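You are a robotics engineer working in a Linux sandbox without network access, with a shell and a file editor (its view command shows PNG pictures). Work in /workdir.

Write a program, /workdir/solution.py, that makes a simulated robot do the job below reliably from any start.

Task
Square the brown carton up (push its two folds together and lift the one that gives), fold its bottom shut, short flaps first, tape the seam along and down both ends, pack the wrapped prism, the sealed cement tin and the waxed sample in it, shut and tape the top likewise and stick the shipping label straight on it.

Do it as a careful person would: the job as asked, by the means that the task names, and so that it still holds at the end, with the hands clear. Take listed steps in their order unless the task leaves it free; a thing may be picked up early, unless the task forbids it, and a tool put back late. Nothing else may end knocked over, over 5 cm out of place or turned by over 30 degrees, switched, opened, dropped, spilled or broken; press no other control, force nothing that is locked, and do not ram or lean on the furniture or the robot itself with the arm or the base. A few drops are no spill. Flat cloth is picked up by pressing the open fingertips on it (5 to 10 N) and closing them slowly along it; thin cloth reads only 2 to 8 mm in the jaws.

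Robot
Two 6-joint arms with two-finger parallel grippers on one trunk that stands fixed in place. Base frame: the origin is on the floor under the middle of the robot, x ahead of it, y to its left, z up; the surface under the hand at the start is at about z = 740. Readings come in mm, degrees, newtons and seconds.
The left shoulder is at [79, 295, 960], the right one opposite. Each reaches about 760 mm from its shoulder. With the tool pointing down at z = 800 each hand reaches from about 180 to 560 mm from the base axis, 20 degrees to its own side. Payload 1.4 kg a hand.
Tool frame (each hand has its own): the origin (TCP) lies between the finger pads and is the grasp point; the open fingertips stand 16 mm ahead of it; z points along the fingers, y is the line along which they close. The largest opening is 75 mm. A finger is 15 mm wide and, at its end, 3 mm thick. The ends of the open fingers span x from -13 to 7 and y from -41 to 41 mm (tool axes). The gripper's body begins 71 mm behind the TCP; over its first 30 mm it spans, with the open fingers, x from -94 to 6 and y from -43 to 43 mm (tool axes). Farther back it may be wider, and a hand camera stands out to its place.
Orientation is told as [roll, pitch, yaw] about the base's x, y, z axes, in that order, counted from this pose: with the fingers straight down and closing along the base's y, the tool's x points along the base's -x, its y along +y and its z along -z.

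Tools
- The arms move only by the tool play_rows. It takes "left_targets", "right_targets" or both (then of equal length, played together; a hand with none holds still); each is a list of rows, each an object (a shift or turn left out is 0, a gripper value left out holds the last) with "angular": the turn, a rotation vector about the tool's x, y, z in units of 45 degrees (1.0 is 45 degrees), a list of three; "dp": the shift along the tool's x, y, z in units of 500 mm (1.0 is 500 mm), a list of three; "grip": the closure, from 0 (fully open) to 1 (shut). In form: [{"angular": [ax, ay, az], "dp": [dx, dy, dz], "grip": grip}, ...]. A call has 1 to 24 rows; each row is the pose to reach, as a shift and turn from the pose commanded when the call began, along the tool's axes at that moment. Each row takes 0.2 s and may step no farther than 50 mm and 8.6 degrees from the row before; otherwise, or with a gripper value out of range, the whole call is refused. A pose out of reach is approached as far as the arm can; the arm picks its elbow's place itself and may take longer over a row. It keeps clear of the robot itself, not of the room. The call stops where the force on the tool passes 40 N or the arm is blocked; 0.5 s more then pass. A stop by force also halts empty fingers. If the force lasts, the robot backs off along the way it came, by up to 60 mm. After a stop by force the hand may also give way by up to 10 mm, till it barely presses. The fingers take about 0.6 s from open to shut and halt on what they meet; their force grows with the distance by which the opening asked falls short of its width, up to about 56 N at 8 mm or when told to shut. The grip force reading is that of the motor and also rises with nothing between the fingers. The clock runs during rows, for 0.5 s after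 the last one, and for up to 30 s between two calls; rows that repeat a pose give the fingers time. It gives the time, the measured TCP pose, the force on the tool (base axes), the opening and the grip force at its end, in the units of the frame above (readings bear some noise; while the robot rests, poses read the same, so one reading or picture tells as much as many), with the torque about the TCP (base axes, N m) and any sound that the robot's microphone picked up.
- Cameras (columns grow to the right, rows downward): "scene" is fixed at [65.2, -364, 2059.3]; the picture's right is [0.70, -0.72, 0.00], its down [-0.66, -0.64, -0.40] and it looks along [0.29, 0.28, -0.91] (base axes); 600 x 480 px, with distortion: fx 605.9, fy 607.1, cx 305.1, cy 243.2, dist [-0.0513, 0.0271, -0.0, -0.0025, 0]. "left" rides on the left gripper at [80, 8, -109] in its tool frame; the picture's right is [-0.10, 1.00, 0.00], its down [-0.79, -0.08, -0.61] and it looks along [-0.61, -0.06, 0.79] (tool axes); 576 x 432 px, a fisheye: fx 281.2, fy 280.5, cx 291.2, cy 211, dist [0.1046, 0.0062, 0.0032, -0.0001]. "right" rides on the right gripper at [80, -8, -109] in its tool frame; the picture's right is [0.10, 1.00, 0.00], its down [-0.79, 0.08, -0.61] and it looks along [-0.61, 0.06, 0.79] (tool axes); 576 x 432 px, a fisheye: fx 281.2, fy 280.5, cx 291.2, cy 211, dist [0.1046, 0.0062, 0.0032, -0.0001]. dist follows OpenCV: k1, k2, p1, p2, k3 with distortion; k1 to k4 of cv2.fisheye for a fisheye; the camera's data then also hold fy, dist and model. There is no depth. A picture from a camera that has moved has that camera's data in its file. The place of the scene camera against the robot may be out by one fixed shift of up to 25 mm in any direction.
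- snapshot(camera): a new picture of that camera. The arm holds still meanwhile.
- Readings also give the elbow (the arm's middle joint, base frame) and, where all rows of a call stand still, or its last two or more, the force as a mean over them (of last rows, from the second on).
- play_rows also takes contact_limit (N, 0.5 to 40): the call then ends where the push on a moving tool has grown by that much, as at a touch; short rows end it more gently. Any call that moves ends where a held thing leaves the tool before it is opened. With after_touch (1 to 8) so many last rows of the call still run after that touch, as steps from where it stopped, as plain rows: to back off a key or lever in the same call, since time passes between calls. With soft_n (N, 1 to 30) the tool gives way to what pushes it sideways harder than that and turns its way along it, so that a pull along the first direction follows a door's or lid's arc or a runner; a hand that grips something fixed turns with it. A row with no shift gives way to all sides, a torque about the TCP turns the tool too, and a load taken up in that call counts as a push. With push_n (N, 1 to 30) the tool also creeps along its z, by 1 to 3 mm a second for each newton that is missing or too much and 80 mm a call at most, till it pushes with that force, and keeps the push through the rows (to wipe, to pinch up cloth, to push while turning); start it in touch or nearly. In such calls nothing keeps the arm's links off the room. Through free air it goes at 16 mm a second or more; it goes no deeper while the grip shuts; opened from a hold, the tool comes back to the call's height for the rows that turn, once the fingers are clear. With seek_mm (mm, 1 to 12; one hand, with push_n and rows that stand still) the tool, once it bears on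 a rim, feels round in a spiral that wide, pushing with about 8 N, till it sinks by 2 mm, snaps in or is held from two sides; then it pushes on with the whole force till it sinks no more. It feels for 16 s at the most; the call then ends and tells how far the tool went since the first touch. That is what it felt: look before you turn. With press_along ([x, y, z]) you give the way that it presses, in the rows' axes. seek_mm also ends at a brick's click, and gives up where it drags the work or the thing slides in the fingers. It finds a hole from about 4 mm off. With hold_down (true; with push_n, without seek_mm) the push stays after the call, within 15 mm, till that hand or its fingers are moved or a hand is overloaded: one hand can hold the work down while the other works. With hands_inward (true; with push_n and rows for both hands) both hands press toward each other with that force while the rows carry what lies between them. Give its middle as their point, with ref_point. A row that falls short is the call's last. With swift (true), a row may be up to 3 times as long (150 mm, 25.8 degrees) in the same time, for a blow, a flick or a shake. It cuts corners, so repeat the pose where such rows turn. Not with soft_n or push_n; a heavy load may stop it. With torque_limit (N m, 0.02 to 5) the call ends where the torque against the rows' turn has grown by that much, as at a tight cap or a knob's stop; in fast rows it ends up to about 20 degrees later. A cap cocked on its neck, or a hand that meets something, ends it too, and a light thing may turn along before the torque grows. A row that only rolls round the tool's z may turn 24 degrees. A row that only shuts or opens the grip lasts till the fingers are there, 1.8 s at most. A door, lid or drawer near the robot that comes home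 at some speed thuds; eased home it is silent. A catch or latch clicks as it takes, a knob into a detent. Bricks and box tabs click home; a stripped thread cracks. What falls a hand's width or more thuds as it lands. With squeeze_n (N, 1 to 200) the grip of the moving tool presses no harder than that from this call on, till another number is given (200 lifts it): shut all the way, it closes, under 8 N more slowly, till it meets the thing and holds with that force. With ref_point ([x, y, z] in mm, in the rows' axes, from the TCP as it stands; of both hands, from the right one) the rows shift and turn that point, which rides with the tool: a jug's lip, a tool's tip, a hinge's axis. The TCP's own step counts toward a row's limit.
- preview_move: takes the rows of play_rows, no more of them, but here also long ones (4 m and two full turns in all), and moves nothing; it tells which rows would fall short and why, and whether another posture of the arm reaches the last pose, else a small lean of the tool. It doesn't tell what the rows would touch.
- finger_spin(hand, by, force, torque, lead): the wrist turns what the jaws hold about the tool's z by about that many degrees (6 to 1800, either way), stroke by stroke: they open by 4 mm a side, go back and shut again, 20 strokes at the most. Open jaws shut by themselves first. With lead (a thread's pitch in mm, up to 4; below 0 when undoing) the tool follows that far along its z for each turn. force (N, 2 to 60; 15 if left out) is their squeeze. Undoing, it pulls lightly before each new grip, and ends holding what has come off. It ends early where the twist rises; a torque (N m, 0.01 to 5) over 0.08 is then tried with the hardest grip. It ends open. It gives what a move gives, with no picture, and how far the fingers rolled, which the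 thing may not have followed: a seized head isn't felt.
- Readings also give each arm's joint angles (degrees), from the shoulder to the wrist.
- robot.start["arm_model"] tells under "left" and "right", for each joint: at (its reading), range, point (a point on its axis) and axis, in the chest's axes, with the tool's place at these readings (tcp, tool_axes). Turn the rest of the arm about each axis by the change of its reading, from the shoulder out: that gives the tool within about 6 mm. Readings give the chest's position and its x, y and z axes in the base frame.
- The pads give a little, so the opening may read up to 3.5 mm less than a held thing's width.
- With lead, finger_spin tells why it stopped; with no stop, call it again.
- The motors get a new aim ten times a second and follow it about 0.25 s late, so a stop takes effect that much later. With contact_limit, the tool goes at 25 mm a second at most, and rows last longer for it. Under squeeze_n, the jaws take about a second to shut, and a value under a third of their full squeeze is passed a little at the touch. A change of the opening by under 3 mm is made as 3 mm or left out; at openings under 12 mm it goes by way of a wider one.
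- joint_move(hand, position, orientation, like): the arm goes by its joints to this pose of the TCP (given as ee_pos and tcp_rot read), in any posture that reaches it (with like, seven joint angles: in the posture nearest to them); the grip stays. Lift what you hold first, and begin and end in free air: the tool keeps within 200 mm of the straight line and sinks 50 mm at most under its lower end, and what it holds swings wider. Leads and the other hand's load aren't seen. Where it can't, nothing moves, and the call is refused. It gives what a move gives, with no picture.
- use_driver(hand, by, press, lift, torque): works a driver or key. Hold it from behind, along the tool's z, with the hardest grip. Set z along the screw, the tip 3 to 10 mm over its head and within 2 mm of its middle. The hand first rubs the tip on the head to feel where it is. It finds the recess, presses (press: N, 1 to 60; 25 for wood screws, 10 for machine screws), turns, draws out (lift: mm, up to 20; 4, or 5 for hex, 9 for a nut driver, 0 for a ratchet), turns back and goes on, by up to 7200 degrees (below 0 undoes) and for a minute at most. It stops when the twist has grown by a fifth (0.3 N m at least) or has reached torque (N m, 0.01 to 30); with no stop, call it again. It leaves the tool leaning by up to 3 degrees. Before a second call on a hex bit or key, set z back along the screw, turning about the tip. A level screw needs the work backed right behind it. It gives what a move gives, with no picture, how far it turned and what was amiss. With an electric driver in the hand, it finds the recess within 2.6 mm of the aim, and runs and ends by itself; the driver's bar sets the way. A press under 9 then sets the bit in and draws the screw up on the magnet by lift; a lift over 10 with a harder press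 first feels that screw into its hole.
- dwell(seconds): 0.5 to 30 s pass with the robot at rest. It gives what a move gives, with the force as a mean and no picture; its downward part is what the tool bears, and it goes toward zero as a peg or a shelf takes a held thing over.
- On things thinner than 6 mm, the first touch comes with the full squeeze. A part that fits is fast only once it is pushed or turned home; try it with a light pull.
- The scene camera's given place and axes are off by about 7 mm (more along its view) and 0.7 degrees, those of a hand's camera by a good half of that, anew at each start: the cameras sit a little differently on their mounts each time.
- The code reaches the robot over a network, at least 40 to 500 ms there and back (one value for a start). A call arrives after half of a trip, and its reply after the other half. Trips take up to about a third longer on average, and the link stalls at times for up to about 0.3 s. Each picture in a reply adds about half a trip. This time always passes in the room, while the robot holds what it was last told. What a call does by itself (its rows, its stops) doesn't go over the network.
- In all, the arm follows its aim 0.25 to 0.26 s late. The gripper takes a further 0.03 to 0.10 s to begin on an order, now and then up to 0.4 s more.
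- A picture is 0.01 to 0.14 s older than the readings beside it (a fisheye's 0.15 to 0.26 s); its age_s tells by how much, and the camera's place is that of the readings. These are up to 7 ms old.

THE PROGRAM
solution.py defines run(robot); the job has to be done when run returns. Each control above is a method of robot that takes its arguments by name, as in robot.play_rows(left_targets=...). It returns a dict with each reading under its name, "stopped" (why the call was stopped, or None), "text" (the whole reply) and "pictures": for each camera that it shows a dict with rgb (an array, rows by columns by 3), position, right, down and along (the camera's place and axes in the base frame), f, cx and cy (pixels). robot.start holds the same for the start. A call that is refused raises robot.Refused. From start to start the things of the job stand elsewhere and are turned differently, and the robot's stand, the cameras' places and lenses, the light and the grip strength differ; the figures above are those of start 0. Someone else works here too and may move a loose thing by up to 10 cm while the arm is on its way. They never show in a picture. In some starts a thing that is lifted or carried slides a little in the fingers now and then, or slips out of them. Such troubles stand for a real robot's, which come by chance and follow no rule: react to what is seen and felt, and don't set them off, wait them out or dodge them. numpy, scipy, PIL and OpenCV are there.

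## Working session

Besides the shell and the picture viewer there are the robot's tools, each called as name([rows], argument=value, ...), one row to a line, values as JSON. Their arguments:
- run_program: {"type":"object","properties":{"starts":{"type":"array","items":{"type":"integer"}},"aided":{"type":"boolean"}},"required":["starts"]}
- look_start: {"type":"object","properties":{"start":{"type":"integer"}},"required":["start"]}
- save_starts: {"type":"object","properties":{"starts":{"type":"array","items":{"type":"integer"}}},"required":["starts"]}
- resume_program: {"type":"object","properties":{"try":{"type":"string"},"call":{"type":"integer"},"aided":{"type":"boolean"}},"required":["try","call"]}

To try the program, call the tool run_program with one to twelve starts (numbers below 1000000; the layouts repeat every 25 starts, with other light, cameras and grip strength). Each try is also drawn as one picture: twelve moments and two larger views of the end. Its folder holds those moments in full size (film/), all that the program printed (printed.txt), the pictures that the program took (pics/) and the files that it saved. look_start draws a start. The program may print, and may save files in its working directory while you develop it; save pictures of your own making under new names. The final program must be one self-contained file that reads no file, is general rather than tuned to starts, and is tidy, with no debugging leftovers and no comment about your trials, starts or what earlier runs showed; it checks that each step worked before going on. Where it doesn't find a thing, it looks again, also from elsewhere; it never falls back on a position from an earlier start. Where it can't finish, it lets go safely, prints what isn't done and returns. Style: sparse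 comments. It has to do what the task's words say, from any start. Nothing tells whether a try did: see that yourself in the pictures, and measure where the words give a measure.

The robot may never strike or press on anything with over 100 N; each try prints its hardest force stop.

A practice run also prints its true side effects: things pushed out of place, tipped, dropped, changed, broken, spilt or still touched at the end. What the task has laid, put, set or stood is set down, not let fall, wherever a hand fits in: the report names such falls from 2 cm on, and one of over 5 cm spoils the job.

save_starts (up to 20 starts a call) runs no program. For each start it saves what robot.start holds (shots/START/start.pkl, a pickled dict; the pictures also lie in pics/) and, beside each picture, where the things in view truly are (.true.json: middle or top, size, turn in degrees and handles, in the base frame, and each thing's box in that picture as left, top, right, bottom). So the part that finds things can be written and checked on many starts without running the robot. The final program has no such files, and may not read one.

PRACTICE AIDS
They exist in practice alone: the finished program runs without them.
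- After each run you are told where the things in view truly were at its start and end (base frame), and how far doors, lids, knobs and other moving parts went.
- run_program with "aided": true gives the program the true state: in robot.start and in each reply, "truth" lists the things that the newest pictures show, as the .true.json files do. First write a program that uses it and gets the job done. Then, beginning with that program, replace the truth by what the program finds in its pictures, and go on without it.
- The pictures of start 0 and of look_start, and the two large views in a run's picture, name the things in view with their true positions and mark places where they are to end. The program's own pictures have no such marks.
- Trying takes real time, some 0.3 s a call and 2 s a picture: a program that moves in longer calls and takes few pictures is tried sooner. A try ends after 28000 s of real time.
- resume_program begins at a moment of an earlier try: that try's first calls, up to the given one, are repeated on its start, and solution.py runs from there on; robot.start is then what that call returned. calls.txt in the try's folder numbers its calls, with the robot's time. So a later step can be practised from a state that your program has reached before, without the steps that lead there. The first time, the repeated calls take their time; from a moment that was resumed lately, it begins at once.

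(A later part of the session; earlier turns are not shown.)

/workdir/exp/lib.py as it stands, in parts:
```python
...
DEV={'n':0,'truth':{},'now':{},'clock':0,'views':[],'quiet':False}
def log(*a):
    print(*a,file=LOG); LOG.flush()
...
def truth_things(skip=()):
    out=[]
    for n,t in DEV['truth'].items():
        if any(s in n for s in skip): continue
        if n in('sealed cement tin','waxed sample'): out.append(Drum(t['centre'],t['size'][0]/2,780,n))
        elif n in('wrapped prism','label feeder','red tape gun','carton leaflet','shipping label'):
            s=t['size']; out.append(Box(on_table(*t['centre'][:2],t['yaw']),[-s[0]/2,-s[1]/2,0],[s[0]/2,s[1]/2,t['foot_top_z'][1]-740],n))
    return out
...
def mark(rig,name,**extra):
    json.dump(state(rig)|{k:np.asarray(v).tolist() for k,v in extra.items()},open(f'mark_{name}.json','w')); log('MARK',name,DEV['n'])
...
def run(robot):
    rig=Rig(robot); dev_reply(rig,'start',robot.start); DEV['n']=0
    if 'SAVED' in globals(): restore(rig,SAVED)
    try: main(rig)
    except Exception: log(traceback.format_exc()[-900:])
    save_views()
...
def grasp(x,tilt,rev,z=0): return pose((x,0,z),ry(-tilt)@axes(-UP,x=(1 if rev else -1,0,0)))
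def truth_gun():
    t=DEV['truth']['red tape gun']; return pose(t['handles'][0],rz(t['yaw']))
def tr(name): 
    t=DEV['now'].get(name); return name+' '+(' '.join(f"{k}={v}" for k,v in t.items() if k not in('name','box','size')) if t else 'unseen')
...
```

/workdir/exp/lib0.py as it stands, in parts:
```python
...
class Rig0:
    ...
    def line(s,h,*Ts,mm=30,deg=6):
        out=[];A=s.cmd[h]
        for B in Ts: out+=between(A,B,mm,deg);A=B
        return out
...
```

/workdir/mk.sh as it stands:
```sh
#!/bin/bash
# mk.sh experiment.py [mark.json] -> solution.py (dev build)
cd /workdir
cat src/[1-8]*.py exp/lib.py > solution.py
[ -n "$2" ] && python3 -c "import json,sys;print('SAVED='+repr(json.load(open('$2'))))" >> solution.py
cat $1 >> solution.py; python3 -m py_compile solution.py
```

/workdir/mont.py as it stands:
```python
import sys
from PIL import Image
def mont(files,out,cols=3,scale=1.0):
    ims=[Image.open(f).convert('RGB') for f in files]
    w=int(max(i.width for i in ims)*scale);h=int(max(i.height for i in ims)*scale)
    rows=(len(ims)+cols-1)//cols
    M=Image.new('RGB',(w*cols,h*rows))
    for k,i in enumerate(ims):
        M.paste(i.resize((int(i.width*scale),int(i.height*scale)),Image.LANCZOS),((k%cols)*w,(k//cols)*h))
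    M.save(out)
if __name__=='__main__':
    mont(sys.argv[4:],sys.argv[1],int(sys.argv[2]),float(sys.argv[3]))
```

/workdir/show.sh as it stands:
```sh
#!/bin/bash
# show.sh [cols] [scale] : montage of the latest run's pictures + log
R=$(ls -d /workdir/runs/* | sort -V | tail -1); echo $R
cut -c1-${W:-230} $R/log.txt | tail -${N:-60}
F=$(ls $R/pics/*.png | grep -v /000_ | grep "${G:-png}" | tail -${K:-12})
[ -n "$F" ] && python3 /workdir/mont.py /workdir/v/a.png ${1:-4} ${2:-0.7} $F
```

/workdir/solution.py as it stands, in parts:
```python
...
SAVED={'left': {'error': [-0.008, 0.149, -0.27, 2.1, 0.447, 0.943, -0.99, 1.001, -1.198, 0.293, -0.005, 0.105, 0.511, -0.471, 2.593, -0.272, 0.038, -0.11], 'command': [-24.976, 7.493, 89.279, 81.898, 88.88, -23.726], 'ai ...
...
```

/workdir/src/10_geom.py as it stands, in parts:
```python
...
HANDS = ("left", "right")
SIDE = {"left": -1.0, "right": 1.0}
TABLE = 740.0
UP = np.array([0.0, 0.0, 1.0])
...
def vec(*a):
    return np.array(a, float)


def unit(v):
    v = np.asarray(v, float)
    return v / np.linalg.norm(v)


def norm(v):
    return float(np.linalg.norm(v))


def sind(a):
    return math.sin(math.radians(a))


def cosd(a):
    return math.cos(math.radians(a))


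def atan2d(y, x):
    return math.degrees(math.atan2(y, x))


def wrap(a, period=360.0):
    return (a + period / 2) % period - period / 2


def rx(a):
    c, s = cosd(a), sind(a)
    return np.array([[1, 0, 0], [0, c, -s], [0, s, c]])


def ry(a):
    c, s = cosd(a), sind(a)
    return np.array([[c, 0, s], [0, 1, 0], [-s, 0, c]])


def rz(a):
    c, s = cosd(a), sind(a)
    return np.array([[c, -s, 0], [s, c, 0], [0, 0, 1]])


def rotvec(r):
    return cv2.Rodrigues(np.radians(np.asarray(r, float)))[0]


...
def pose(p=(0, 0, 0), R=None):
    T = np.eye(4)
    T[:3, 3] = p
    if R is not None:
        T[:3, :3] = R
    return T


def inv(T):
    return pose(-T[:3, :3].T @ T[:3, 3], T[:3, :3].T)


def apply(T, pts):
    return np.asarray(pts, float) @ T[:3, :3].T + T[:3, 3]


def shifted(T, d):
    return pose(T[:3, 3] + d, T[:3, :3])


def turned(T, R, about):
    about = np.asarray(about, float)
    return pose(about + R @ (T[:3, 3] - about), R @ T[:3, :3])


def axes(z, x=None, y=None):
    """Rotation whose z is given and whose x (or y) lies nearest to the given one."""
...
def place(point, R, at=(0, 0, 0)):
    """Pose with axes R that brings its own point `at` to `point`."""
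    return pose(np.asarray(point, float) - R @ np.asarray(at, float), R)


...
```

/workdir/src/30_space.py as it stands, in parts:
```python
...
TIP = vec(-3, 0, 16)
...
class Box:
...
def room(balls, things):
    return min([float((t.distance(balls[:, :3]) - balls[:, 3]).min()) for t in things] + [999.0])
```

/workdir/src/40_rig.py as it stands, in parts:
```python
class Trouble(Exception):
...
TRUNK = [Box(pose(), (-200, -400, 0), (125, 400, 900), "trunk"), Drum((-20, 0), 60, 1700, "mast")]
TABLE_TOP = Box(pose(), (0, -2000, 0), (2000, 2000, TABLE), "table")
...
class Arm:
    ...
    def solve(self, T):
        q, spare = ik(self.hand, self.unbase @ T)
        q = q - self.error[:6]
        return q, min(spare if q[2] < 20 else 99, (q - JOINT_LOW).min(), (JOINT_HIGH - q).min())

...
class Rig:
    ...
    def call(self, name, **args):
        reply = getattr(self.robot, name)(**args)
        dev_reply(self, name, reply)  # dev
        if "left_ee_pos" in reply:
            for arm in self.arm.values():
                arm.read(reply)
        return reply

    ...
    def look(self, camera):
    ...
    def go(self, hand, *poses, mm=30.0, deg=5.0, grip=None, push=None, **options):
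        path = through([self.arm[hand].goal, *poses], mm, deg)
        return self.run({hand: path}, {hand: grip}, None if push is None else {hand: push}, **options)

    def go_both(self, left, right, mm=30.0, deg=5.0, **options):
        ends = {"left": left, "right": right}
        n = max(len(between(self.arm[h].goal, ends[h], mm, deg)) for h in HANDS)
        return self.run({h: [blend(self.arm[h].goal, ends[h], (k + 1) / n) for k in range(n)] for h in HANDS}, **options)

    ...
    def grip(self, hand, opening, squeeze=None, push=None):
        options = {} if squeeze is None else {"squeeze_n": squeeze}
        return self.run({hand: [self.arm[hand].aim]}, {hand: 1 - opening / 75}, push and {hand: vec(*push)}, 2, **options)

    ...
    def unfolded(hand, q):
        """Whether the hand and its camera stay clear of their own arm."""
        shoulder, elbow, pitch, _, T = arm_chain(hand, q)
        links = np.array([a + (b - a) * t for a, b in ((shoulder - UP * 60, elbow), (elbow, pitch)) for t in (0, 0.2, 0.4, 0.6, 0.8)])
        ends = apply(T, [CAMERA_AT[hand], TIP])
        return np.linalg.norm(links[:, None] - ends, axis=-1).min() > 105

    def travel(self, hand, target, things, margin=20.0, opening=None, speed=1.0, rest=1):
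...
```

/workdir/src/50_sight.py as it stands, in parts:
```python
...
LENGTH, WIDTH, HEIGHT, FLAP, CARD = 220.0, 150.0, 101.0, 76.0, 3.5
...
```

```bash
cd /workdir && K=6 ./show.sh 3 0.9
```

```text
/workdir/runs/024_start3
57    roller [-15.4  -1.5  16.1] F [ 0.4  0.2 -2.2] [0.04, 0.18, -0.04] ['red tape gun']  [462.0, -30.0, 742.0] -95.0 0
60    roller [21.5  1.3 14.4] F [3.2 0.7 4.3] [-0.13, 0.44, 0.04] ['red tape gun']  [462.0, -30.0, 742.0] -95.0 0
63    roller [75.9  4.5 13. ] F [ 3.4  0.5 11.4] [-0.19, 0.96, 0.0] ['red tape gun']  [462.0, -30.0, 742.0] -95.0 0
66    roller [95.3  8.8 12. ] F [-3.2 -0.1  5.8] [0.11, 0.34, -0.02] ['red tape gun']  [462.0, -30.0, 742.0] -95.0 0
68    roller [87.5 -0.7 61.2] F [ 2.6  0.7 -5.3] [0.09, 0.04, 0.05] ['red tape gun']  [462.0, -30.0, 742.0] -95.0 0
```

View /workdir/v/a.png

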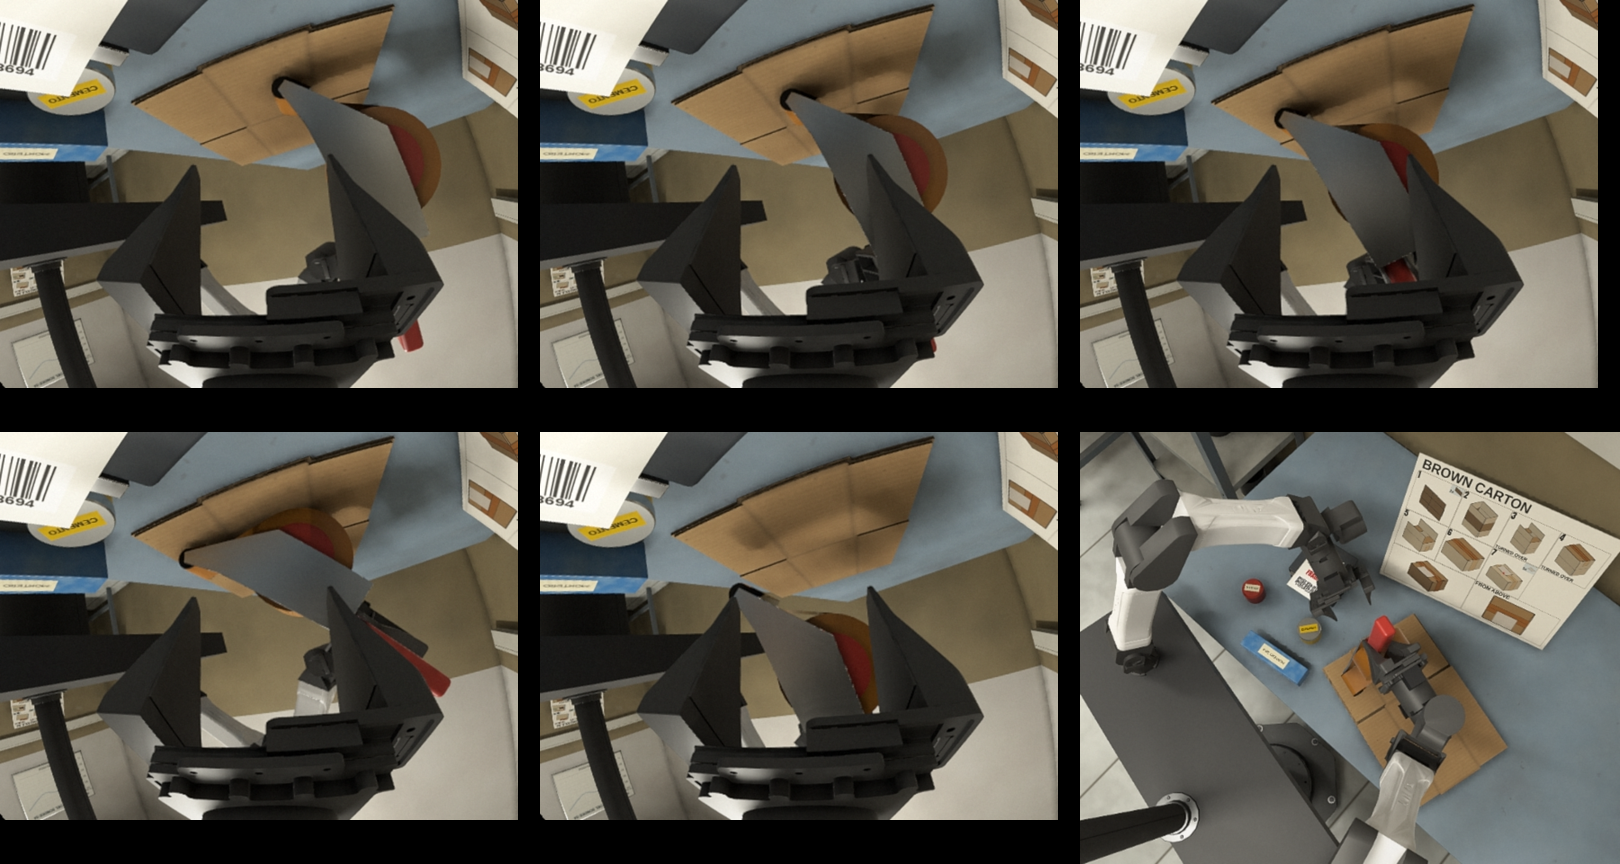

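```bash
cd /workdir
cat exp/map.py; python3 exp/map.py; ls -t v | head -3
```

```text
exec(open('/workdir/dev.py').read())
ims=[]; S=4.6
for s in range(25):
    v=load_view(f'shots/{s}/pics/000_scene.png'); T=start_truth(s)
    X,Y=np.meshgrid(np.arange(950,50,-S),np.arange(600,-800,-S),indexing='ij')
    px=v.project(np.stack([X,Y,0*X+740],-1)); im=v.sample(px).copy()
    P=lambda p:(int((600-p[1])/S),int((950-p[0])/S))
    for n in('label feeder','carton leaflet','red tape gun','wrapped prism','sealed cement tin','waxed sample','brown carton'):
        if n not in T: continue
        t=T[n]; a,b=t['size'][0]/2,t['size'][1]/2; c=[(-a,-b,0),(a,-b,0),(a,b,0),(-a,b,0)] if n!='brown carton' else [(-110,-126,0),(260,-126,0),(260,126,0),(-110,126,0)]
        cv2.polylines(im,[np.array([P(p) for p in apply(on_table(*t['centre'][:2],t['yaw']),c)])],True,(0,255,0),1)
    for y in(300,-300): cv2.circle(im,P((60,y)),3,(255,0,255),-1)
    cv2.drawMarker(im,P((450,0)),(255,255,0),0,8); cv2.putText(im,str(s),(2,14),0,.5,(255,255,255))
    ims.append(im)
tile(ims,5,'v/a.png')
a.png
b.png
```

View /workdir/v/a.png

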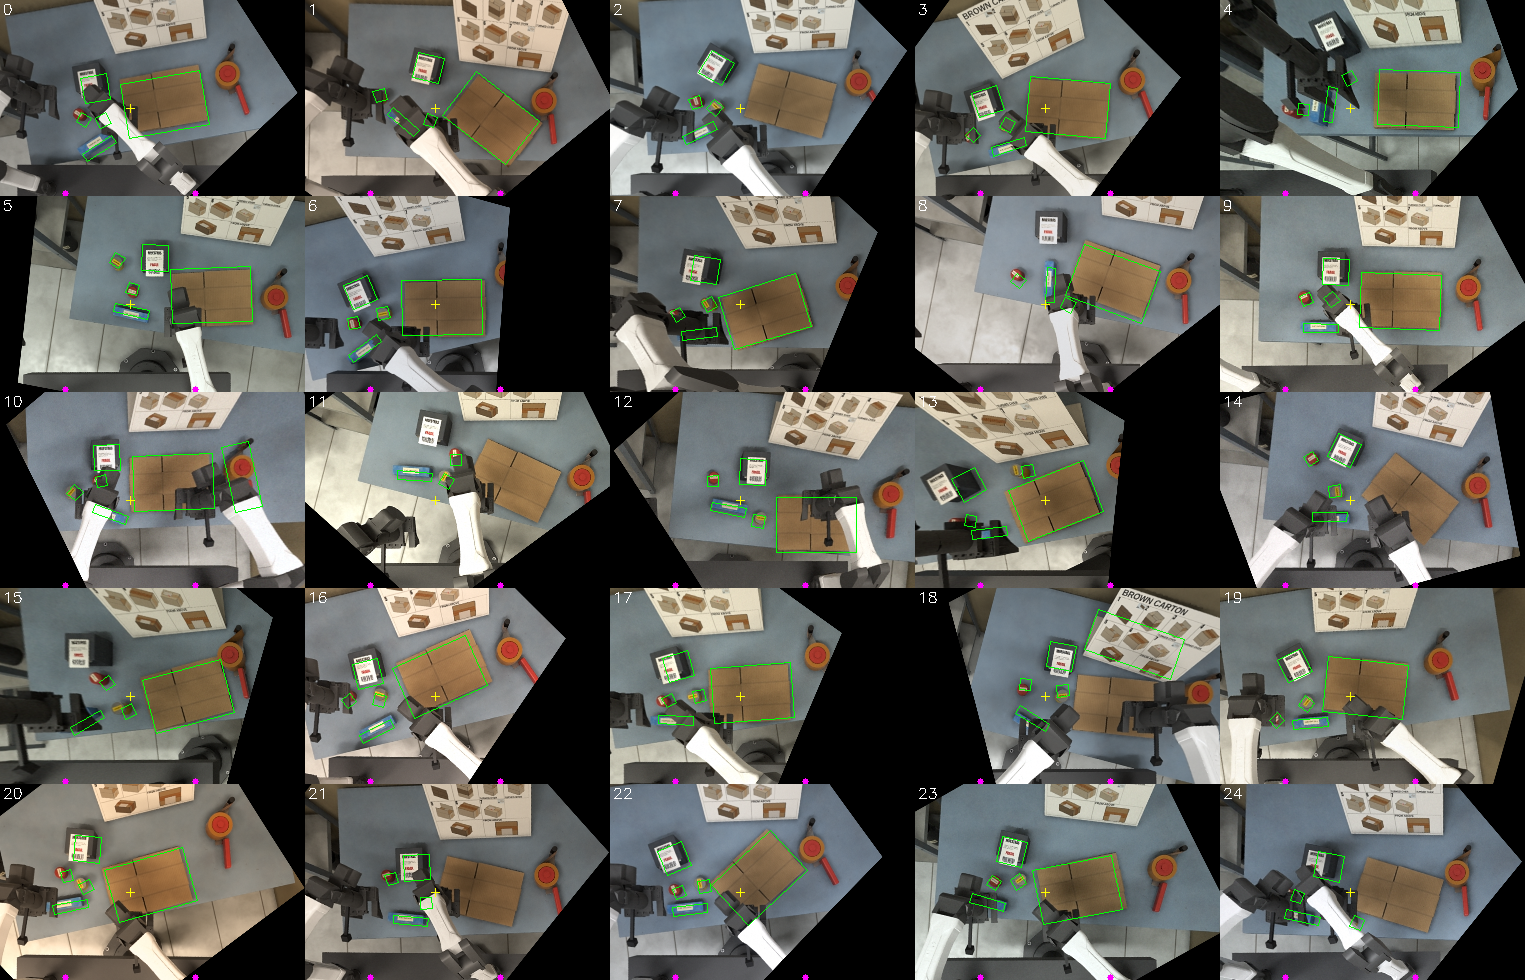

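```bash
cd /workdir && cat > exp/e11.py <<'EOF'
def main(rig):
    C=np.array(SAVED['C']); h='right'; a=rig.arm[h]; DEV['quiet']=True
    TH=truth_things(); G=truth_gun()
    N=grasp(18,0,0,-4)
    rig.travel(h,shifted(G@N,UP*70),TH,opening=60); rig.go(h,G@N,mm=12); rig.grip(h,0)
    G2=shifted(turned(G,rz(38),apply(G,(110,15,0))),vec(-20,-110,0))
    rig.go(h,shifted(G2@N,UP*2),mm=10,deg=4); rig.grip(h,60); rig.go(h,shifted(G2@N,UP*70)); rig.look(h); log(tr('red tape gun'))
    mark(rig,'turned',C=C)
    TH=truth_things()+[Box(C,(-110,-127,0),(260,127,13),'flat')]
    def tip(h,s,z,tilt,op):
        R=C[:3,:3]@ry(SIDE[h]*tilt)@axes(-UP,x=(0,-1,0))
        y=-SIDE[h]*np.sign(R[:,1]@C[:3,0])*(op/2+3)
        return place(apply(C,(s,0,z)),R,(-3,y,16))
    L=lambda s,z:tip('left',s,z,35,0); R=lambda s,z,t=30:tip('right',s,z,t,10)
    rig.travel('left',L(-118,28),TH,opening=0); rig.travel('right',R(269,30),TH,opening=10)
    DEV['quiet']=False
    rig.go_both(L(-118,0),R(269,5),mm=5)
    u=C[:3,0]
    rig.run({'left':[L(-118,3.4)]},push={'left':-UP*20+u*5},rest=2)
    def at(h,op): 
        T=rig.arm[h].now; y=-SIDE[h]*np.sign(T[:3,1]@u)*(op/2+3); return apply(inv(C)@T,(-3,y,16))
    log('touch',at('left',0),at('right',10)); z=at('right',10)[2]+2
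    rig.go('right',R(267,z),R(248,z),mm=4); log('in',at('left',0),at('right',10)); f0=0
    for f in (6,12,18,24):
        F=np.linspace(f0,f,3); zz=z+15 if f0 else z; f0=f
        rig.run({'right':[R(250,zz)]*3,'left':[L(-118,3.4)]*3},push={'right':[-u*x for x in F],'left':[-UP*20+u*(5+.6*x) for x in F]},rest=0)
        if zz==z: rig.go('right',R(250,z+15),mm=4,push=-u*f)
        rig.look('right'); log(at('left',0),at('right',10))
        if DEV['now']['brown carton back wall']['now']<175: break
    else: return
    def arc(t): return R(101+150*cosd(t),150*sind(t)+3.5,30-t*.1)
    def force(t,f): return -unit(u*(220+150*cosd(t))+UP*150*sind(t))*f
    last=180-DEV['now']['brown carton back wall']['now']
    for t1 in (45,90):
        A=np.arange(last+2,t1+.1,2)
        rig.run({'right':[arc(t) for t in A]},push={'right':[force(t,np.interp(t,[12,30,60,90],[14,11,8,6])) for t in A]},rest=2); last=t1
        rig.look('scene')
    mark(rig,'sq',C=C)
    rig.run({'right':[arc(t) for t in (93,96,99)]},push={'right':[force(90,6)-UP*f for f in(3,7,10)]},rest=2); rig.look('right')
    rig.run({'left':[L(-118,3.4)]*2},push={'left':[-UP*10+u*2,-UP*0]}); rig.go('left',L(-135,50),L(-240,200,20),mm=25); rig.look('scene')
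    A=np.arange(102,141,3); rig.run({'right':[arc(t) for t in A]},push={'right':[-u*np.interp(t,[100,140],[3,0])-UP*np.interp(t,[100,140],[12,7]) for t in A]},rest=2); rig.look('scene'); rig.look('left')
    A=np.arange(138,84,-3); rig.run({'right':[arc(t) for t in A]},push={'right':[-UP*np.interp(t,[100,140],[0,5]) for t in A]},rest=2); rig.look('scene')
    rig.go('right',shifted(arc(85),u*40+UP*40)); rig.look('scene'); rig.call('dwell',seconds=10); rig.look('scene'); mark(rig,'over',C=C)
EOF
./mk.sh exp/e11.py exp/m3_cal.json
```

```text
(no output)
```

resume_program(try="019_start3", call=33, aided=true)

```text
start 3: the program ran to its end; ended at 123 s after 26 calls; force stops 0; side effects: ship carton right is still touched; ship carton back is still touched; ship carton left is still touched; ship carton left top is still touched; picture: runs/025_start3/film.png
truly, at the start (base frame, mm): brown carton middle [462.0, -30.0, 742.0], turned -95.0 degrees; wrapped prism middle [276.0, 168.0, 760.0], turned 108.0 degrees; brown carton inside top [418.0, -26.0, 818.0], turned -95.0 degrees; sealed cement tin middle [375.0, 173.0, 760.0], turned 152.0 degrees; waxed sample middle [329.0, 332.0, 760.0], turned 135.0 degrees; shipping label middle [459.0, 256.0, 815.0], turned -72.0 degrees; brown carton left bottom flap middle [381.0, 13.0, 748.0], turned to 0.0 degrees (shut 90.0, open 0.0); brown carton front bottom flap middle [373.0, -22.0, 742.0], turned to 0.0 degrees (shut 90.0, open 0.0); label feeder middle [484.0, 264.0, 777.0], turned -72.0 degrees; brown carton back bottom flap middle [359.0, -171.0, 751.0], turned to 0.0 degrees (shut 90.0, open 0.0); brown carton left wall middle [465.0, 5.0, 748.0], turned to 2.0 degrees (shut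 90.0, open 0.0); brown carton back wall middle [448.0, -180.0, 751.0], turned to 178.0 degrees (shut 90.0, open 0.0); brown carton left top flap middle [550.0, -4.0, 748.0], turned to 0.0 degrees (shut 90.0, open 0.0); brown carton front top flap middle [550.0, -39.0, 742.0], turned to 0.0 degrees (shut 90.0, open 0.0); brown carton back top flap middle [536.0, -188.0, 751.0], turned to 0.0 degrees (shut 90.0, open 0.0)
truly, at the end (base frame, mm): brown carton middle [463.0, -23.0, 743.0], turned -96.0 degrees; wrapped prism middle [276.0, 168.0, 760.0], turned 108.0 degrees; brown carton inside top [419.0, -19.0, 820.0], turned -96.0 degrees; sealed cement tin middle [375.0, 173.0, 760.0], turned 152.0 degrees; waxed sample middle [329.0, 332.0, 760.0], turned 135.0 degrees; shipping label middle [459.0, 256.0, 815.0], turned -72.0 degrees; brown carton left wall middle [477.0, 107.0, 819.0], turned to 105.2 degrees (shut 90.0, open 0.0); brown carton right wall middle [453.0, -115.0, 817.0], turned to 105.2 degrees (shut 90.0, open 0.0); brown carton left bottom flap middle [392.0, 116.0, 819.0], turned to 0.0 degrees (shut 90.0, open 0.0); brown carton left top flap middle [561.0, 96.0, 820.0], turned to 3.2 degrees (shut 90.0, open 0.0); brown carton right bottom flap middle [369.0, -106.0, 817.0], turned to -0.0 degrees (shut 90.0, open 0.0); brown carton right top flap middle [538.0, -124.0, 817.0], turned to -0.0 degrees (shut 90.0, open 0.0); brown carton back wall middle [467.0, 14.0, 892.0], turned to 74.8 degrees (shut 90.0, open 0.0); brown carton back bottom flap middle [379.0, 24.0, 892.0], turned to 0.0 degrees (shut 90.0, open 0.0); brown carton front bottom flap middle [375.0, -13.0, 744.0], turned to 0.1 degrees (shut 90.0, open 0.0); brown carton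 back top flap middle [555.0, 5.0, 892.0], turned to 0.0 degrees (shut 90.0, open 0.0)
truly, parts that move: brown carton left bottom flap turns from 90 (shut) to 0 (open) degrees: 0 at the start, 0 to 0 on the way, 0 at the end; brown carton front bottom flap turns from 90 (shut) to 0 (open) degrees: 0 at the start, 0 to 0.1 on the way, 0.1 at the end; brown carton back bottom flap turns from 90 (shut) to 0 (open) degrees: 0 at the start, 0 to 0 on the way, 0 at the end; brown carton left wall turns from 90 (shut) to 0 (open) degrees: 2 at the start, 2 to 105.2 on the way, 105.2 at the end; brown carton back wall turns from 90 (shut) to 0 (open) degrees: 178 at the start, 74.8 to 178 on the way, 74.8 at the end; brown carton left top flap turns from 90 (shut) to 0 (open) degrees: 0 at the start, 0 to 4.5 on the way, 3.2 at the end; brown carton front top flap turns from 90 (shut) to 0 (open) degrees: 0 at the start, 0 to 0 on the way, 0 at the end; brown carton back top flap turns from 90 (shut) to 0 (open) degrees: 0 at the start, 0 to 0 on the way, 0 at the end
```

```bash
cd /workdir && K=8 W=170 ./show.sh 4 0.7
```

```text
/workdir/runs/025_start3
!! spare right -7.8 [-29.4  85.5  12.9  83.8  89.9 -90.4]
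!! spare right -17.4 [-29.4  78.2  12.9  91.1  89.9 -90.4]
red tape gun centre=[524.0, -522.0, 769.0] yaw=59.0 tilt=0 foot_top_z=[740.0, 798.0] handles=[[490.0, -611.0, 769.0]]
MARK turned 40
43 t98 l [470 100 753] e[-1 0.2 1.4]/0.3 F[-0 1 2] o0.0 g41 | r [ 430 -313 758] e[-1.3 -0.3 3.4]/0.4 F[-1 -1 4] o9.4 g0 
44 t99 l [469 98 750] e[-2.6 -1.2 -5.2]/0.5 F[ 4 2 13] o0.0 g42 
touch [-116.6   -2.5   -1.9] [269.4  -1.2   8.3]
45 t102 r [ 434 -294 759] e[-0 -2.3 -1.1]/0.3 F[ 3 -2 -1] o9.3 g0 
in [-116.6   -2.5   -1.9] [250.3   0.3   9.3]
46 t103 r [ 433 -290 760] e[-0.8 3.2 -0.5]/0.5 F[-1 -5 -1] o9.0 g0 | l [468 97 750] e[-3.1 -2.4 -5 ]/0.5 F[ 3 4 14] o0.0 g42 
47 t105 r [ 435 -289 776] e[1 4.2 0.8]/1.0 F[-1 -4 -2] o9.0 g0 
48 snap right lb=0 rb=-0 fb=0 Kb=0 lt=0 rt=-0 ft=-0 Kw=178 lw=2 rw=2 [464.0, -21.0, 747.0] -95.0 3
[-115.3   -2.9   -1.7] [245.6   0.6  26.3]
49 t106 r [ 436 -287 780] e[2.9 6.1 5.1]/1.5 F[-1 -8 -1] o8.6 g0 | l [468 96 750] e[-3.6 -3.7 -4.3]/0.6 F[ 1 8 16] o0.0 g41 
50 snap right lb=0 rb=-0 fb=-0 Kb=0 lt=0 rt=-0 ft=-0 Kw=178 lw=2 rw=2 [464.0, -21.0, 748.0] -95.0 3
[-113.9   -3.3   -0.9] [243.4   2.3  30.8]
51 t108 r [ 437 -284 785] e[3.2 9.8 9.4]/2.7 F[ -0 -15 -0] o8.3 g0 | l [466 95 751] e[-5.3 -4.7 -3.8]/0.8 F[ 4 14 16] o0.0 g41 
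52 snap right lb=0 rb=-0 fb=0 Kb=0 lt=0 rt=-0 ft=0 Kw=168 lw=12 rw=12 [464.0, -20.0, 742.0] -95.0 0
[-112.7   -5.    -0.4] [239.5   2.3  35.5]
53 t113 r [ 442 -240 866] e[ 4.9 11.6 7.5]/3.2 F[ 0 -6 3] o9.0 g0 
54 snap scene lb=0 rb=-0 fb=0 Kb=0 lt=0 rt=-0 Kt=0 Kw=131 lw=49 rw=49 [465.0, -21.0, 742.0] -95.0 0
55 t119 r [ 451 -135 906] e[ 3.4 11 0.1]/2.6 F[-3 -2 1] o9.3 g0 
56 snap scene lb=0 rb=-0 fb=0 Kb=0 lt=0 rt=-0 Kt=0 Kw=86 lw=94 rw=94 [463.0, -22.0, 743.0] -96.0 1
MARK sq 56
57 t121 r [ 453 -116 902] e[ 2.9 3.6 -1.7]/1.3 F[-3 -5 12] o9.4 g1 
58 snap right lb=0 rb=-0 fb=0 Kb=0 lt=4 rt=-0 Kt=0 Kw=79 lw=101 rw=101 [463.0, -23.0, 743.0] -96.0 1
59 t123 l [468 104 754] e[-3.3 4.5 -0.8]/0.8 F[ 0 3 -3] o0.0 g41 
Traceback (most recent call last):
  File "solution.py", line 897, in run
    try: main(rig)
         ~~~~^^^^^
  File "solution.py", line 974, in main
    rig.run({'left':[L(-118,3.4)]*2},push={'left':[-UP*10+u*2,-UP*0]}); rig.go('left',L(-135,50),L(-240,200,20),mm=25); rig.look('scene')
                                                                                                 ~^^^^^^^^^^^^^
TypeError: main.<locals>.<lambda>() takes 2 positional arguments but 3 were given
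```

View /workdir/v/a.png

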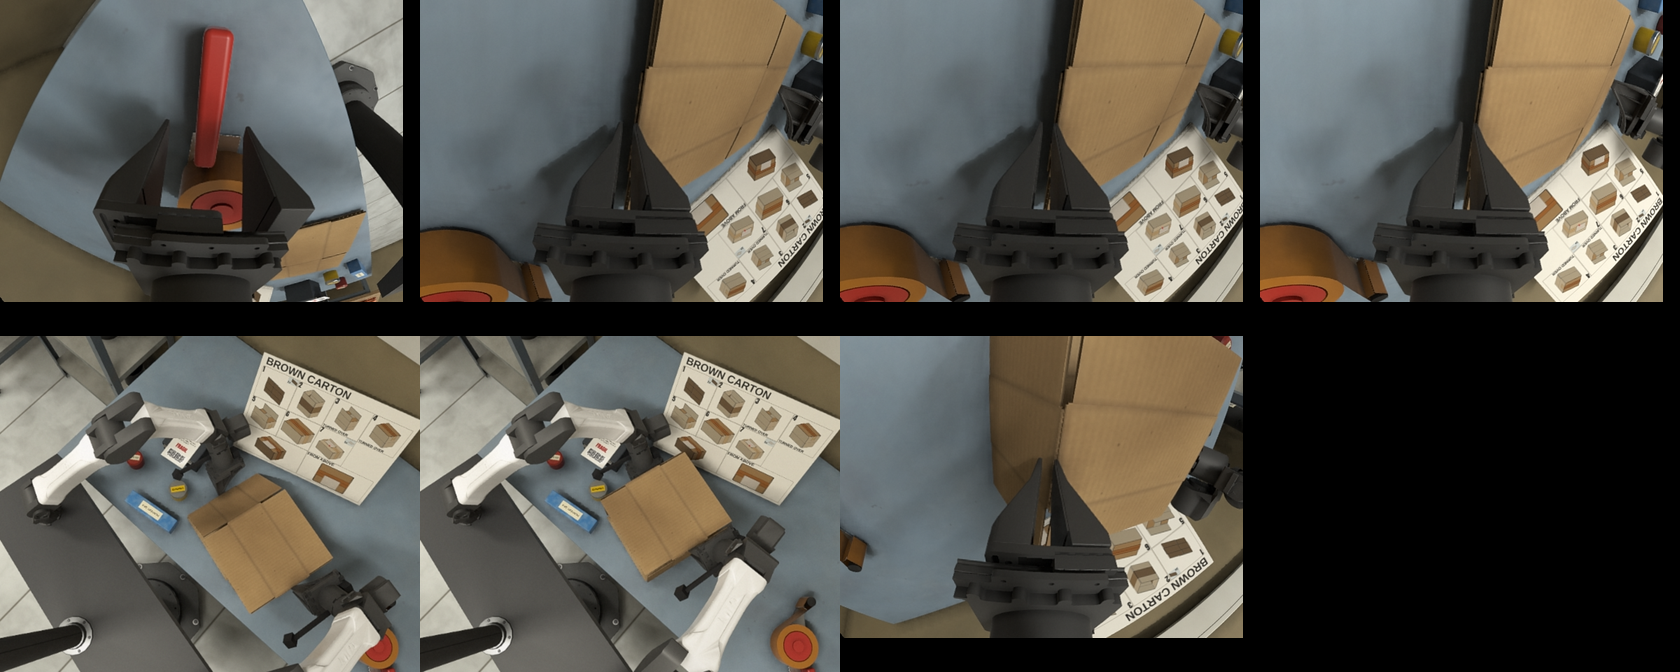

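```bash
cd /workdir && cp runs/025_start3/mark_sq.json exp/m3_sq.json && cat > exp/e12.py <<'EOF'
def main(rig):
    C=np.array(SAVED['C']); u=C[:3,0]
    def tip(h,s,z,tilt,op):
        R=C[:3,:3]@ry(SIDE[h]*tilt)@axes(-UP,x=(0,-1,0))
        y=-SIDE[h]*np.sign(R[:,1]@C[:3,0])*(op/2+3)
        return place(apply(C,(s,0,z)),R,(-3,y,16))
    L=lambda s,z:tip('left',s,z,35,0); R=lambda s,z,t=30:tip('right',s,z,t,10)
    def arc(t): return R(98+150*cosd(t),150*sind(t)+3.5,30-t*.1)
    def force(t,f): return -unit(u*(220+150*cosd(t))+UP*150*sind(t))*f
    rig.run({'right':[arc(t) for t in (91,93,95)]},push={'right':[force(90,5)-UP*f for f in(3,7,10)]},rest=2); rig.look('right')
    rig.run({'left':[L(-118,3.4)]*2},push={'left':[-UP*10+u*2,-UP*0]}); rig.go('left',L(-150,60),L(-270,220),mm=25); rig.look('scene')
    A=np.arange(99,141,3); rig.run({'right':[arc(t) for t in A]},push={'right':[-u*np.interp(t,[100,140],[3,0])-UP*np.interp(t,[100,120,140],[11,7,5]) for t in A]},rest=2); rig.look('scene'); rig.look('left')
    A=np.arange(138,84,-3); rig.run({'right':[arc(t) for t in A]},push={'right':[-UP*np.interp(t,[100,140],[0,4]) for t in A]},rest=2); rig.look('scene')
    rig.go('right',shifted(arc(85),u*40+UP*40)); rig.look('scene'); rig.call('dwell',seconds=20); rig.look('scene'); mark(rig,'over',C=C)
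EOF
./mk.sh exp/e12.py exp/m3_sq.json
```

```text
(no output)
```

resume_program(try="025_start3", call=56, aided=true)

```text
start 3: the program ran to its end; ended at 159 s after 14 calls; force stops 0; side effects: none; picture: runs/026_start3/film.png
truly, at the start (base frame, mm): brown carton middle [462.0, -30.0, 742.0], turned -95.0 degrees; wrapped prism middle [276.0, 168.0, 760.0], turned 108.0 degrees; brown carton inside top [418.0, -26.0, 818.0], turned -95.0 degrees; sealed cement tin middle [375.0, 173.0, 760.0], turned 152.0 degrees; waxed sample middle [329.0, 332.0, 760.0], turned 135.0 degrees; shipping label middle [459.0, 256.0, 815.0], turned -72.0 degrees; brown carton left bottom flap middle [381.0, 13.0, 748.0], turned to 0.0 degrees (shut 90.0, open 0.0); brown carton front bottom flap middle [373.0, -22.0, 742.0], turned to 0.0 degrees (shut 90.0, open 0.0); label feeder middle [484.0, 264.0, 777.0], turned -72.0 degrees; brown carton back bottom flap middle [359.0, -171.0, 751.0], turned to 0.0 degrees (shut 90.0, open 0.0); brown carton left wall middle [465.0, 5.0, 748.0], turned to 2.0 degrees (shut 90.0, open 0.0); brown carton back wall middle [448.0, -180.0, 751.0], turned to 178.0 degrees (shut 90.0, open 0.0); brown carton left top flap middle [550.0, -4.0, 748.0], turned to 0.0 degrees (shut 90.0, open 0.0); brown carton front top flap middle [550.0, -39.0, 742.0], turned to 0.0 degrees (shut 90.0, open 0.0); brown carton back top flap middle [536.0, -188.0, 751.0], turned to 0.0 degrees (shut 90.0, open 0.0)
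truly, at the end (base frame, mm): brown carton middle [463.0, -22.0, 742.0], turned -96.0 degrees; wrapped prism middle [276.0, 168.0, 760.0], turned 108.0 degrees; brown carton inside top [419.0, -18.0, 818.0], turned -96.0 degrees; sealed cement tin middle [375.0, 173.0, 760.0], turned 152.0 degrees; waxed sample middle [329.0, 332.0, 760.0], turned 135.0 degrees; shipping label middle [459.0, 256.0, 815.0], turned -72.0 degrees; brown carton right wall middle [450.0, -140.0, 818.0], turned to 85.2 degrees (shut 90.0, open 0.0); brown carton right bottom flap middle [366.0, -131.0, 818.0], turned to -0.0 degrees (shut 90.0, open 0.0); brown carton right top flap middle [535.0, -149.0, 818.0], turned to -0.0 degrees (shut 90.0, open 0.0); brown carton back wall middle [462.0, -35.0, 895.0], turned to 94.8 degrees (shut 90.0, open 0.0); brown carton back bottom flap middle [373.0, -25.0, 895.0], turned to 0.0 degrees (shut 90.0, open 0.0); brown carton back top flap middle [550.0, -44.0, 895.0], turned to 0.0 degrees (shut 90.0, open 0.0); label feeder middle [484.0, 264.0, 777.0], turned -72.0 degrees; brown carton left top flap middle [558.0, 73.0, 819.0], turned to 1.4 degrees (shut 90.0, open 0.0); brown carton left wall middle [474.0, 83.0, 819.0], turned to 85.2 degrees (shut 90.0, open 0.0); brown carton left bottom flap middle [390.0, 92.0, 819.0], turned to 0.0 degrees (shut 90.0, open 0.0)
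truly, parts that move: brown carton left bottom flap turns from 90 (shut) to 0 (open) degrees: 0 at the start, 0 to 0 on the way, 0 at the end; brown carton front bottom flap turns from 90 (shut) to 0 (open) degrees: 0 at the start, 0 to 0.1 on the way, 0.1 at the end; brown carton back bottom flap turns from 90 (shut) to 0 (open) degrees: 0 at the start, 0 to 0 on the way, 0 at the end; brown carton left wall turns from 90 (shut) to 0 (open) degrees: 2 at the start, 2 to 135 on the way, 85.2 at the end; brown carton back wall turns from 90 (shut) to 0 (open) degrees: 178 at the start, 45 to 178 on the way, 94.8 at the end; brown carton left top flap turns from 90 (shut) to 0 (open) degrees: 0 at the start, 0 to 3.7 on the way, 1.4 at the end; brown carton front top flap turns from 90 (shut) to 0 (open) degrees: 0 at the start, 0 to 0 on the way, 0 at the end; brown carton back top flap turns from 90 (shut) to 0 (open) degrees: 0 at the start, 0 to 0 on the way, 0 at the end
```

```bash
cd /workdir && K=6 W=170 ./show.sh 3 0.7
```

```text
/workdir/runs/026_start3
57 t121 r [ 453 -118 902] e[ 3.5 9.1 -3.1]/2.2 F[-1 -2 10] o9.6 g0 
58 snap right lb=0 rb=-0 fb=0 Kb=0 lt=4 rt=-0 Kt=0 Kw=79 lw=101 rw=101 [463.0, -22.0, 743.0] -96.0 1
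59 t123 l [467 101 754] e[-4.1 2.1 -0.7]/0.7 F[ 1 1 -1] o0.0 g42 
!! spare left -15.6 [ -5.   60.6  21.2 103.6  55.  -13.9]
60 t126 l [555 255 959] e[ 68.5 4.4 -12.8]/18.1 F[-2 -2 1] o0.0 g42 
61 snap scene rb=-0 Kb=0 fb=0 rt=-0 Kt=0 ft=0 lt=1 Kw=78 rw=102 [463.0, -22.0, 742.0] -96.0 0
62 t130 r [467 -36 864] e[ 7.7 -8 6.8]/1.8 F[-4 -5 8] o9.3 g0 
63 snap scene rb=-0 Kb=0 fb=0 rt=-0 Kt=0 ft=0 Kw=45 lw=135 rw=135 [463.0, -22.0, 742.0] -96.0 0
64 snap left rb=-0 Kb=0 fb=0 rt=-0 Kt=0 lt=1 Kw=45 lw=135 rw=135 [463.0, -22.0, 742.0] -96.0 0
65 t136 r [ 447 -148 906] e[-0.3 0.5 0.6]/0.3 F[3 1 1] o9.4 g0 
66 snap scene rb=-0 Kb=0 fb=0 rt=-0 Kt=0 lt=1 Kw=92 lw=88 rw=88 [463.0, -22.0, 742.0] -96.0 0
67 t138 r [ 443 -191 944] e[-0.6 2.2 -0.5]/0.3 F[ 0 0 -2] o9.4 g0 
68 snap scene rb=-0 Kb=0 lb=0 rt=-0 Kt=0 lt=1 Kw=95 lw=85 rw=85 [463.0, -22.0, 742.0] -96.0 0
70 snap scene rb=-0 Kb=0 lb=0 rt=-0 Kt=0 lt=1 Kw=95 lw=85 rw=85 [463.0, -22.0, 742.0] -96.0 0
MARK over 70
```

View /workdir/v/a.png

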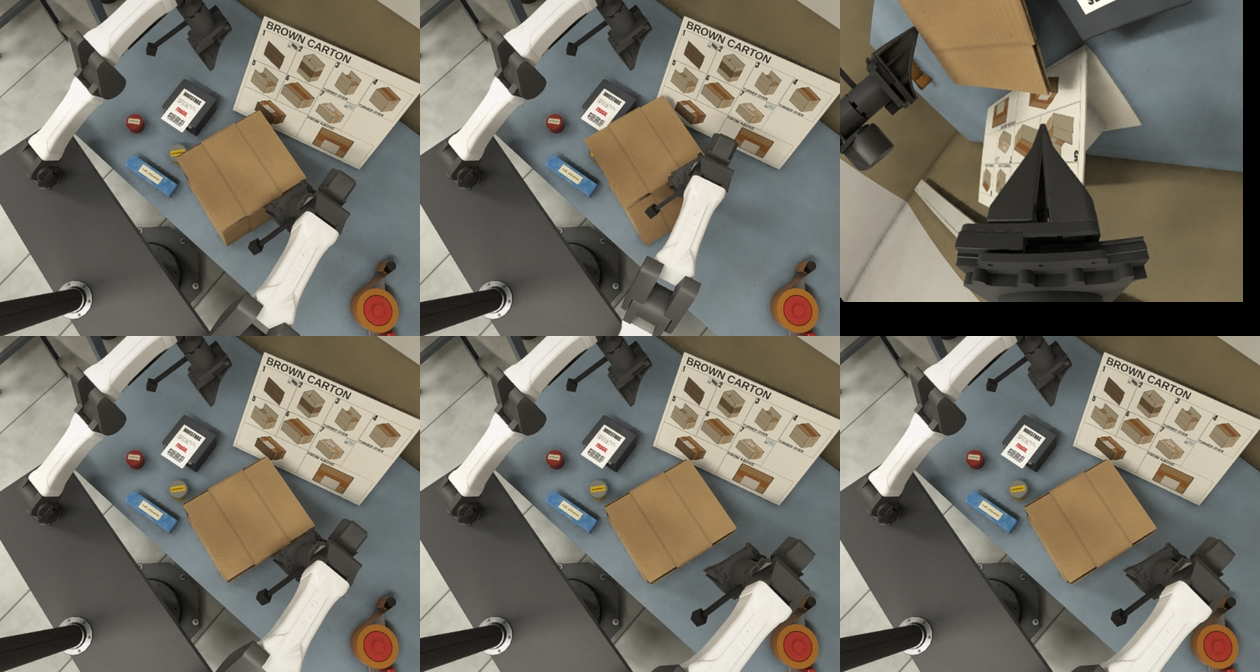

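```bash
cd /workdir && cp runs/026_start3/mark_over.json exp/m3_over.json
cat > src/45_choice.py <<'EOF'


def strain(q, spare):
    """How awkward a posture is: near a limit, stretched out, or with the wrist's axes in line."""
    return max(0, 10 - spare) ** 2 / 4 + max(0, 62 - q[2]) ** 2 / 40 + max(0, abs(q[4] - 90) - 58) ** 2 / 20


def choose(rig, hand, options, things, opening, clear=15.0, least=2.0):
    """The best of the options (cost, poses, value). A pose may come with things of its own, which it may touch."""
    arm, ranked = rig.arm[hand], []
    for cost, steps, value in options:
        steps = [step if isinstance(step, tuple) else (step, []) for step in steps]
        joints, worst = [], 0.0
        for T, _ in steps:
            q, spare = arm.solve(T)
            if spare < 2 or (joints and np.abs(q - joints[-1]).max() > 75):
                break
            joints.append(q)
            worst = max(worst, strain(q, spare))
        else:
            ranked.append((cost + worst, len(ranked), joints, steps, value))
    best = (math.inf, None)
    for cost, _, joints, steps, value in sorted(ranked):
        if cost >= best[0]:
            break
        tight = clear
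        for q, (T, touched) in zip(joints, steps):
            balls = arm.balls(q, opening)
            relief = np.maximum(0, clear + 2 - 0.13 * np.linalg.norm((balls[:, :3] - apply(T, TIP)) @ T[:3, ::2], axis=1))
            tight = min(tight, room(balls, list(things) + TRUNK), room(balls - np.outer(relief, (0, 0, 0, 1)), touched + [TABLE_TOP]))
            if tight < least or not rig.unfolded(hand, q):
                break
        else:
            best = min(best, (cost + (clear - tight) ** 2 / 4, value), key=lambda b: b[0])
    return best


def tip_on(point, R, toward, opening=0.0):
    """Pose whose fingertips' middle lies over `point`, their foremost corner in the plane there."""
    lead = np.abs(toward @ R[:, :2]) @ (8, opening / 2 + 3)
    return place(point - toward * lead, R, TIP)


def leaning(rng, direction, most, least=0.0):
    """A random tool orientation within so many degrees of a direction."""
    slant = math.sqrt(rng.uniform(least ** 2, most ** 2))
    return axes(direction, x=(0.3, 0.5, 0.7)) @ rz(rng.uniform(0, 360)) @ ry(slant) @ rz(rng.uniform(0, 360))
EOF
cat > src/60_work.py <<'EOF'


HALF = vec(LENGTH / 2 + CARD, WIDTH / 2 + CARD, HEIGHT / 2)
RIM = HEIGHT / 2 + FLAP
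LID = HEIGHT / 2 + CARD / 2


def carton_body(B, bottom=RIM, top=RIM):
    return Box(B, (-HALF[0], -HALF[1], -bottom), (HALF[0], HALF[1], top), "carton")


def resting(xy, yaw, spin, bottom, lift=0.0):
    """The carton's pose on the table; spin 0 is upright, -90 lying with its top away, 180 upside down."""
    R = rz(yaw) @ rx(spin)
    low = abs(R[2, 1]) * HALF[1] + max(R[2, 2] * bottom, -R[2, 2] * RIM)
    return pose((xy[0], xy[1], TABLE + low + lift), R)


def heading(B):
    return atan2d(B[1, 0], B[0, 0])


def turn_track(B, xy, yaw, by, bottom):
    spin = atan2d(B[2, 1], B[2, 2])

    def track(t):
        T = resting(B[:2, 3] + t * (xy - B[:2, 3]), heading(B) + t * wrap(yaw - heading(B)), spin + t * by, bottom)
        return shifted(T, UP * 10 * sind(180 * t))
    return track


def end_hold(rig, hand, track, by, bottom, things, tries=1500):
    """How one fingertip can press on its end wall and spin with it all along the track."""
    spot = vec(SIDE[hand] * HALF[0], 0, 0 if bottom == RIM else 10)
    axis = track(0)[:3, 0]
    times = np.linspace(0, 1, 3 + abs(round(by / 45)))
    stations = [(t, track(t)) for t in times]
    bodies = [[carton_body(B, bottom)] for _, B in stations]

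    def hold(R, roll, t, B):
        return tip_on(apply(B, spot), rotvec((axis * by + roll) * t) @ R, -SIDE[hand] * B[:3, 0])

    def options():
        for _ in range(tries):
            R = leaning(rig.rng, -SIDE[hand] * axis, 58)
            if rig.arm[hand].solve(hold(R, 0, 0, stations[0][1]))[1] > 3:
                for _ in range(4):
                    roll = np.cross(axis, rig.rng.normal(0, 10 + abs(by) * 0.35, 3))
                    yield (norm(roll) ** 2 / 300, [(hold(R, roll, t, B), body) for (t, B), body in zip(stations, bodies)],
                           functools.partial(hold, R, roll))
    return choose(rig, hand, options(), things, 0)


def turn_over(rig, B, xy, yaw, by, bottom, things, squeeze=7.0):
    track = turn_track(B, xy, yaw, by, bottom)
    holds = {}
    for h in HANDS:
        cost, holds[h] = end_hold(rig, h, track, by, bottom, things)
        log("hold", h, round(cost, 1), holds[h] and (holds[h].args[0][:, 2].round(2).tolist(), holds[h].args[1]))  # dev
        if holds[h] is None:
            raise Trouble("no hold for turning the carton")

    def both(t, lift=0.0, off=0.0):
        T = shifted(track(t), UP * lift)
        return {h: shifted(holds[h](t, T), SIDE[h] * T[:3, 0] * off) for h in HANDS}

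    def play(steps, rest=1):
        """Steps are (time along the track, lift, distance from the wall, squeeze)."""
        poses = [both(*step[:3]) for step in steps]
        return rig.run({h: [p[h] for p in poses] for h in HANDS}, rest=rest,
                       push={h: [-SIDE[h] * track(step[0])[:3, 0] * step[3] for step in steps] for h in HANDS})

    for h in HANDS:
        rig.travel(h, both(0, off=20)[h], things + [carton_body(B, bottom)], opening=0)
    play([(0, 0, off, 0) for off in (15, 10, 6, 3, 0, -2)] + [(0, 0, -2, squeeze * k / 4) for k in range(1, 5)])
    n = max(8, round(abs(by) / 4))
    play([(0, lift, -2, squeeze) for lift in (5, 12, 20, 25)] + [((k + 1) / n, 25, -2, squeeze) for k in range(n)], rest=2)
    rig.look("scene"); log(truth_box(1))  # dev
    play([(1, lift, -2, squeeze) for lift in (20, 14, 9, 5, 2, 0, -3)] + [(1, -3, -2, squeeze * k / 4) for k in (3, 2, 1, 0)]
         + [(1, 0, off, 0) for off in (3, 8, 15, 25)])
    return track(1)
EOF
cat >> exp/lib.py <<'EOF'
def truth_box(say=0):
    N=DEV['now']; th=90
    for k in('left','right','back'):
        if f'brown carton {k} wall' in N: th=N[f'brown carton {k} wall']['now']; th=180-th if k=='back' else th
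    c=75*cosd(th); W={'front':vec(-c,76.75*sind(th),0),'back':vec(c,-76.75*sind(th),0),'left':vec(-111.75,0,0),'right':vec(111.75,0,0)}; P=[];Q=[]
    for k,w in W.items():
        n='brown carton' if k=='front' else f'brown carton {k} wall'
        if n in N: P.append(w); Q.append(N[n]['centre'])
        for e,s in(('top',1),('bottom',-1)):
            n=f'brown carton {k} {e} flap'
            if n in N: P.append(w+UP*s*(50 if k in('front','back') else 46.5)); Q.append(N[n]['pivot'])
    if len(P)<3: return None
    P,Q=np.array(P),np.array(Q); R=Rotation.align_vectors(Q-Q.mean(0),P-P.mean(0))[0].as_matrix(); B=place(Q.mean(0),R,P.mean(0))
    return f"box {B[:3,3]} yaw {heading(B):.1f} spin {atan2d(B[2,1],B[2,2]):.1f} tip {math.degrees(math.asin(B[2,0])):.1f} th {th:.1f}" if say else B
EOF
cat > exp/e13.py <<'EOF'
def main(rig):
    rig.look('scene'); B=truth_box(); log(truth_box(1)); TH=truth_things()
    t=time.time(); turn_over(rig,B,vec(450,-110),-80,-90,RIM,TH); log(time.time()-t)
    rig.look('scene'); log(truth_box(1)); rig.look('left'); rig.look('right'); mark(rig,'stand')
EOF
./mk.sh exp/e13.py exp/m3_over.json
```

```text
(no output)
```

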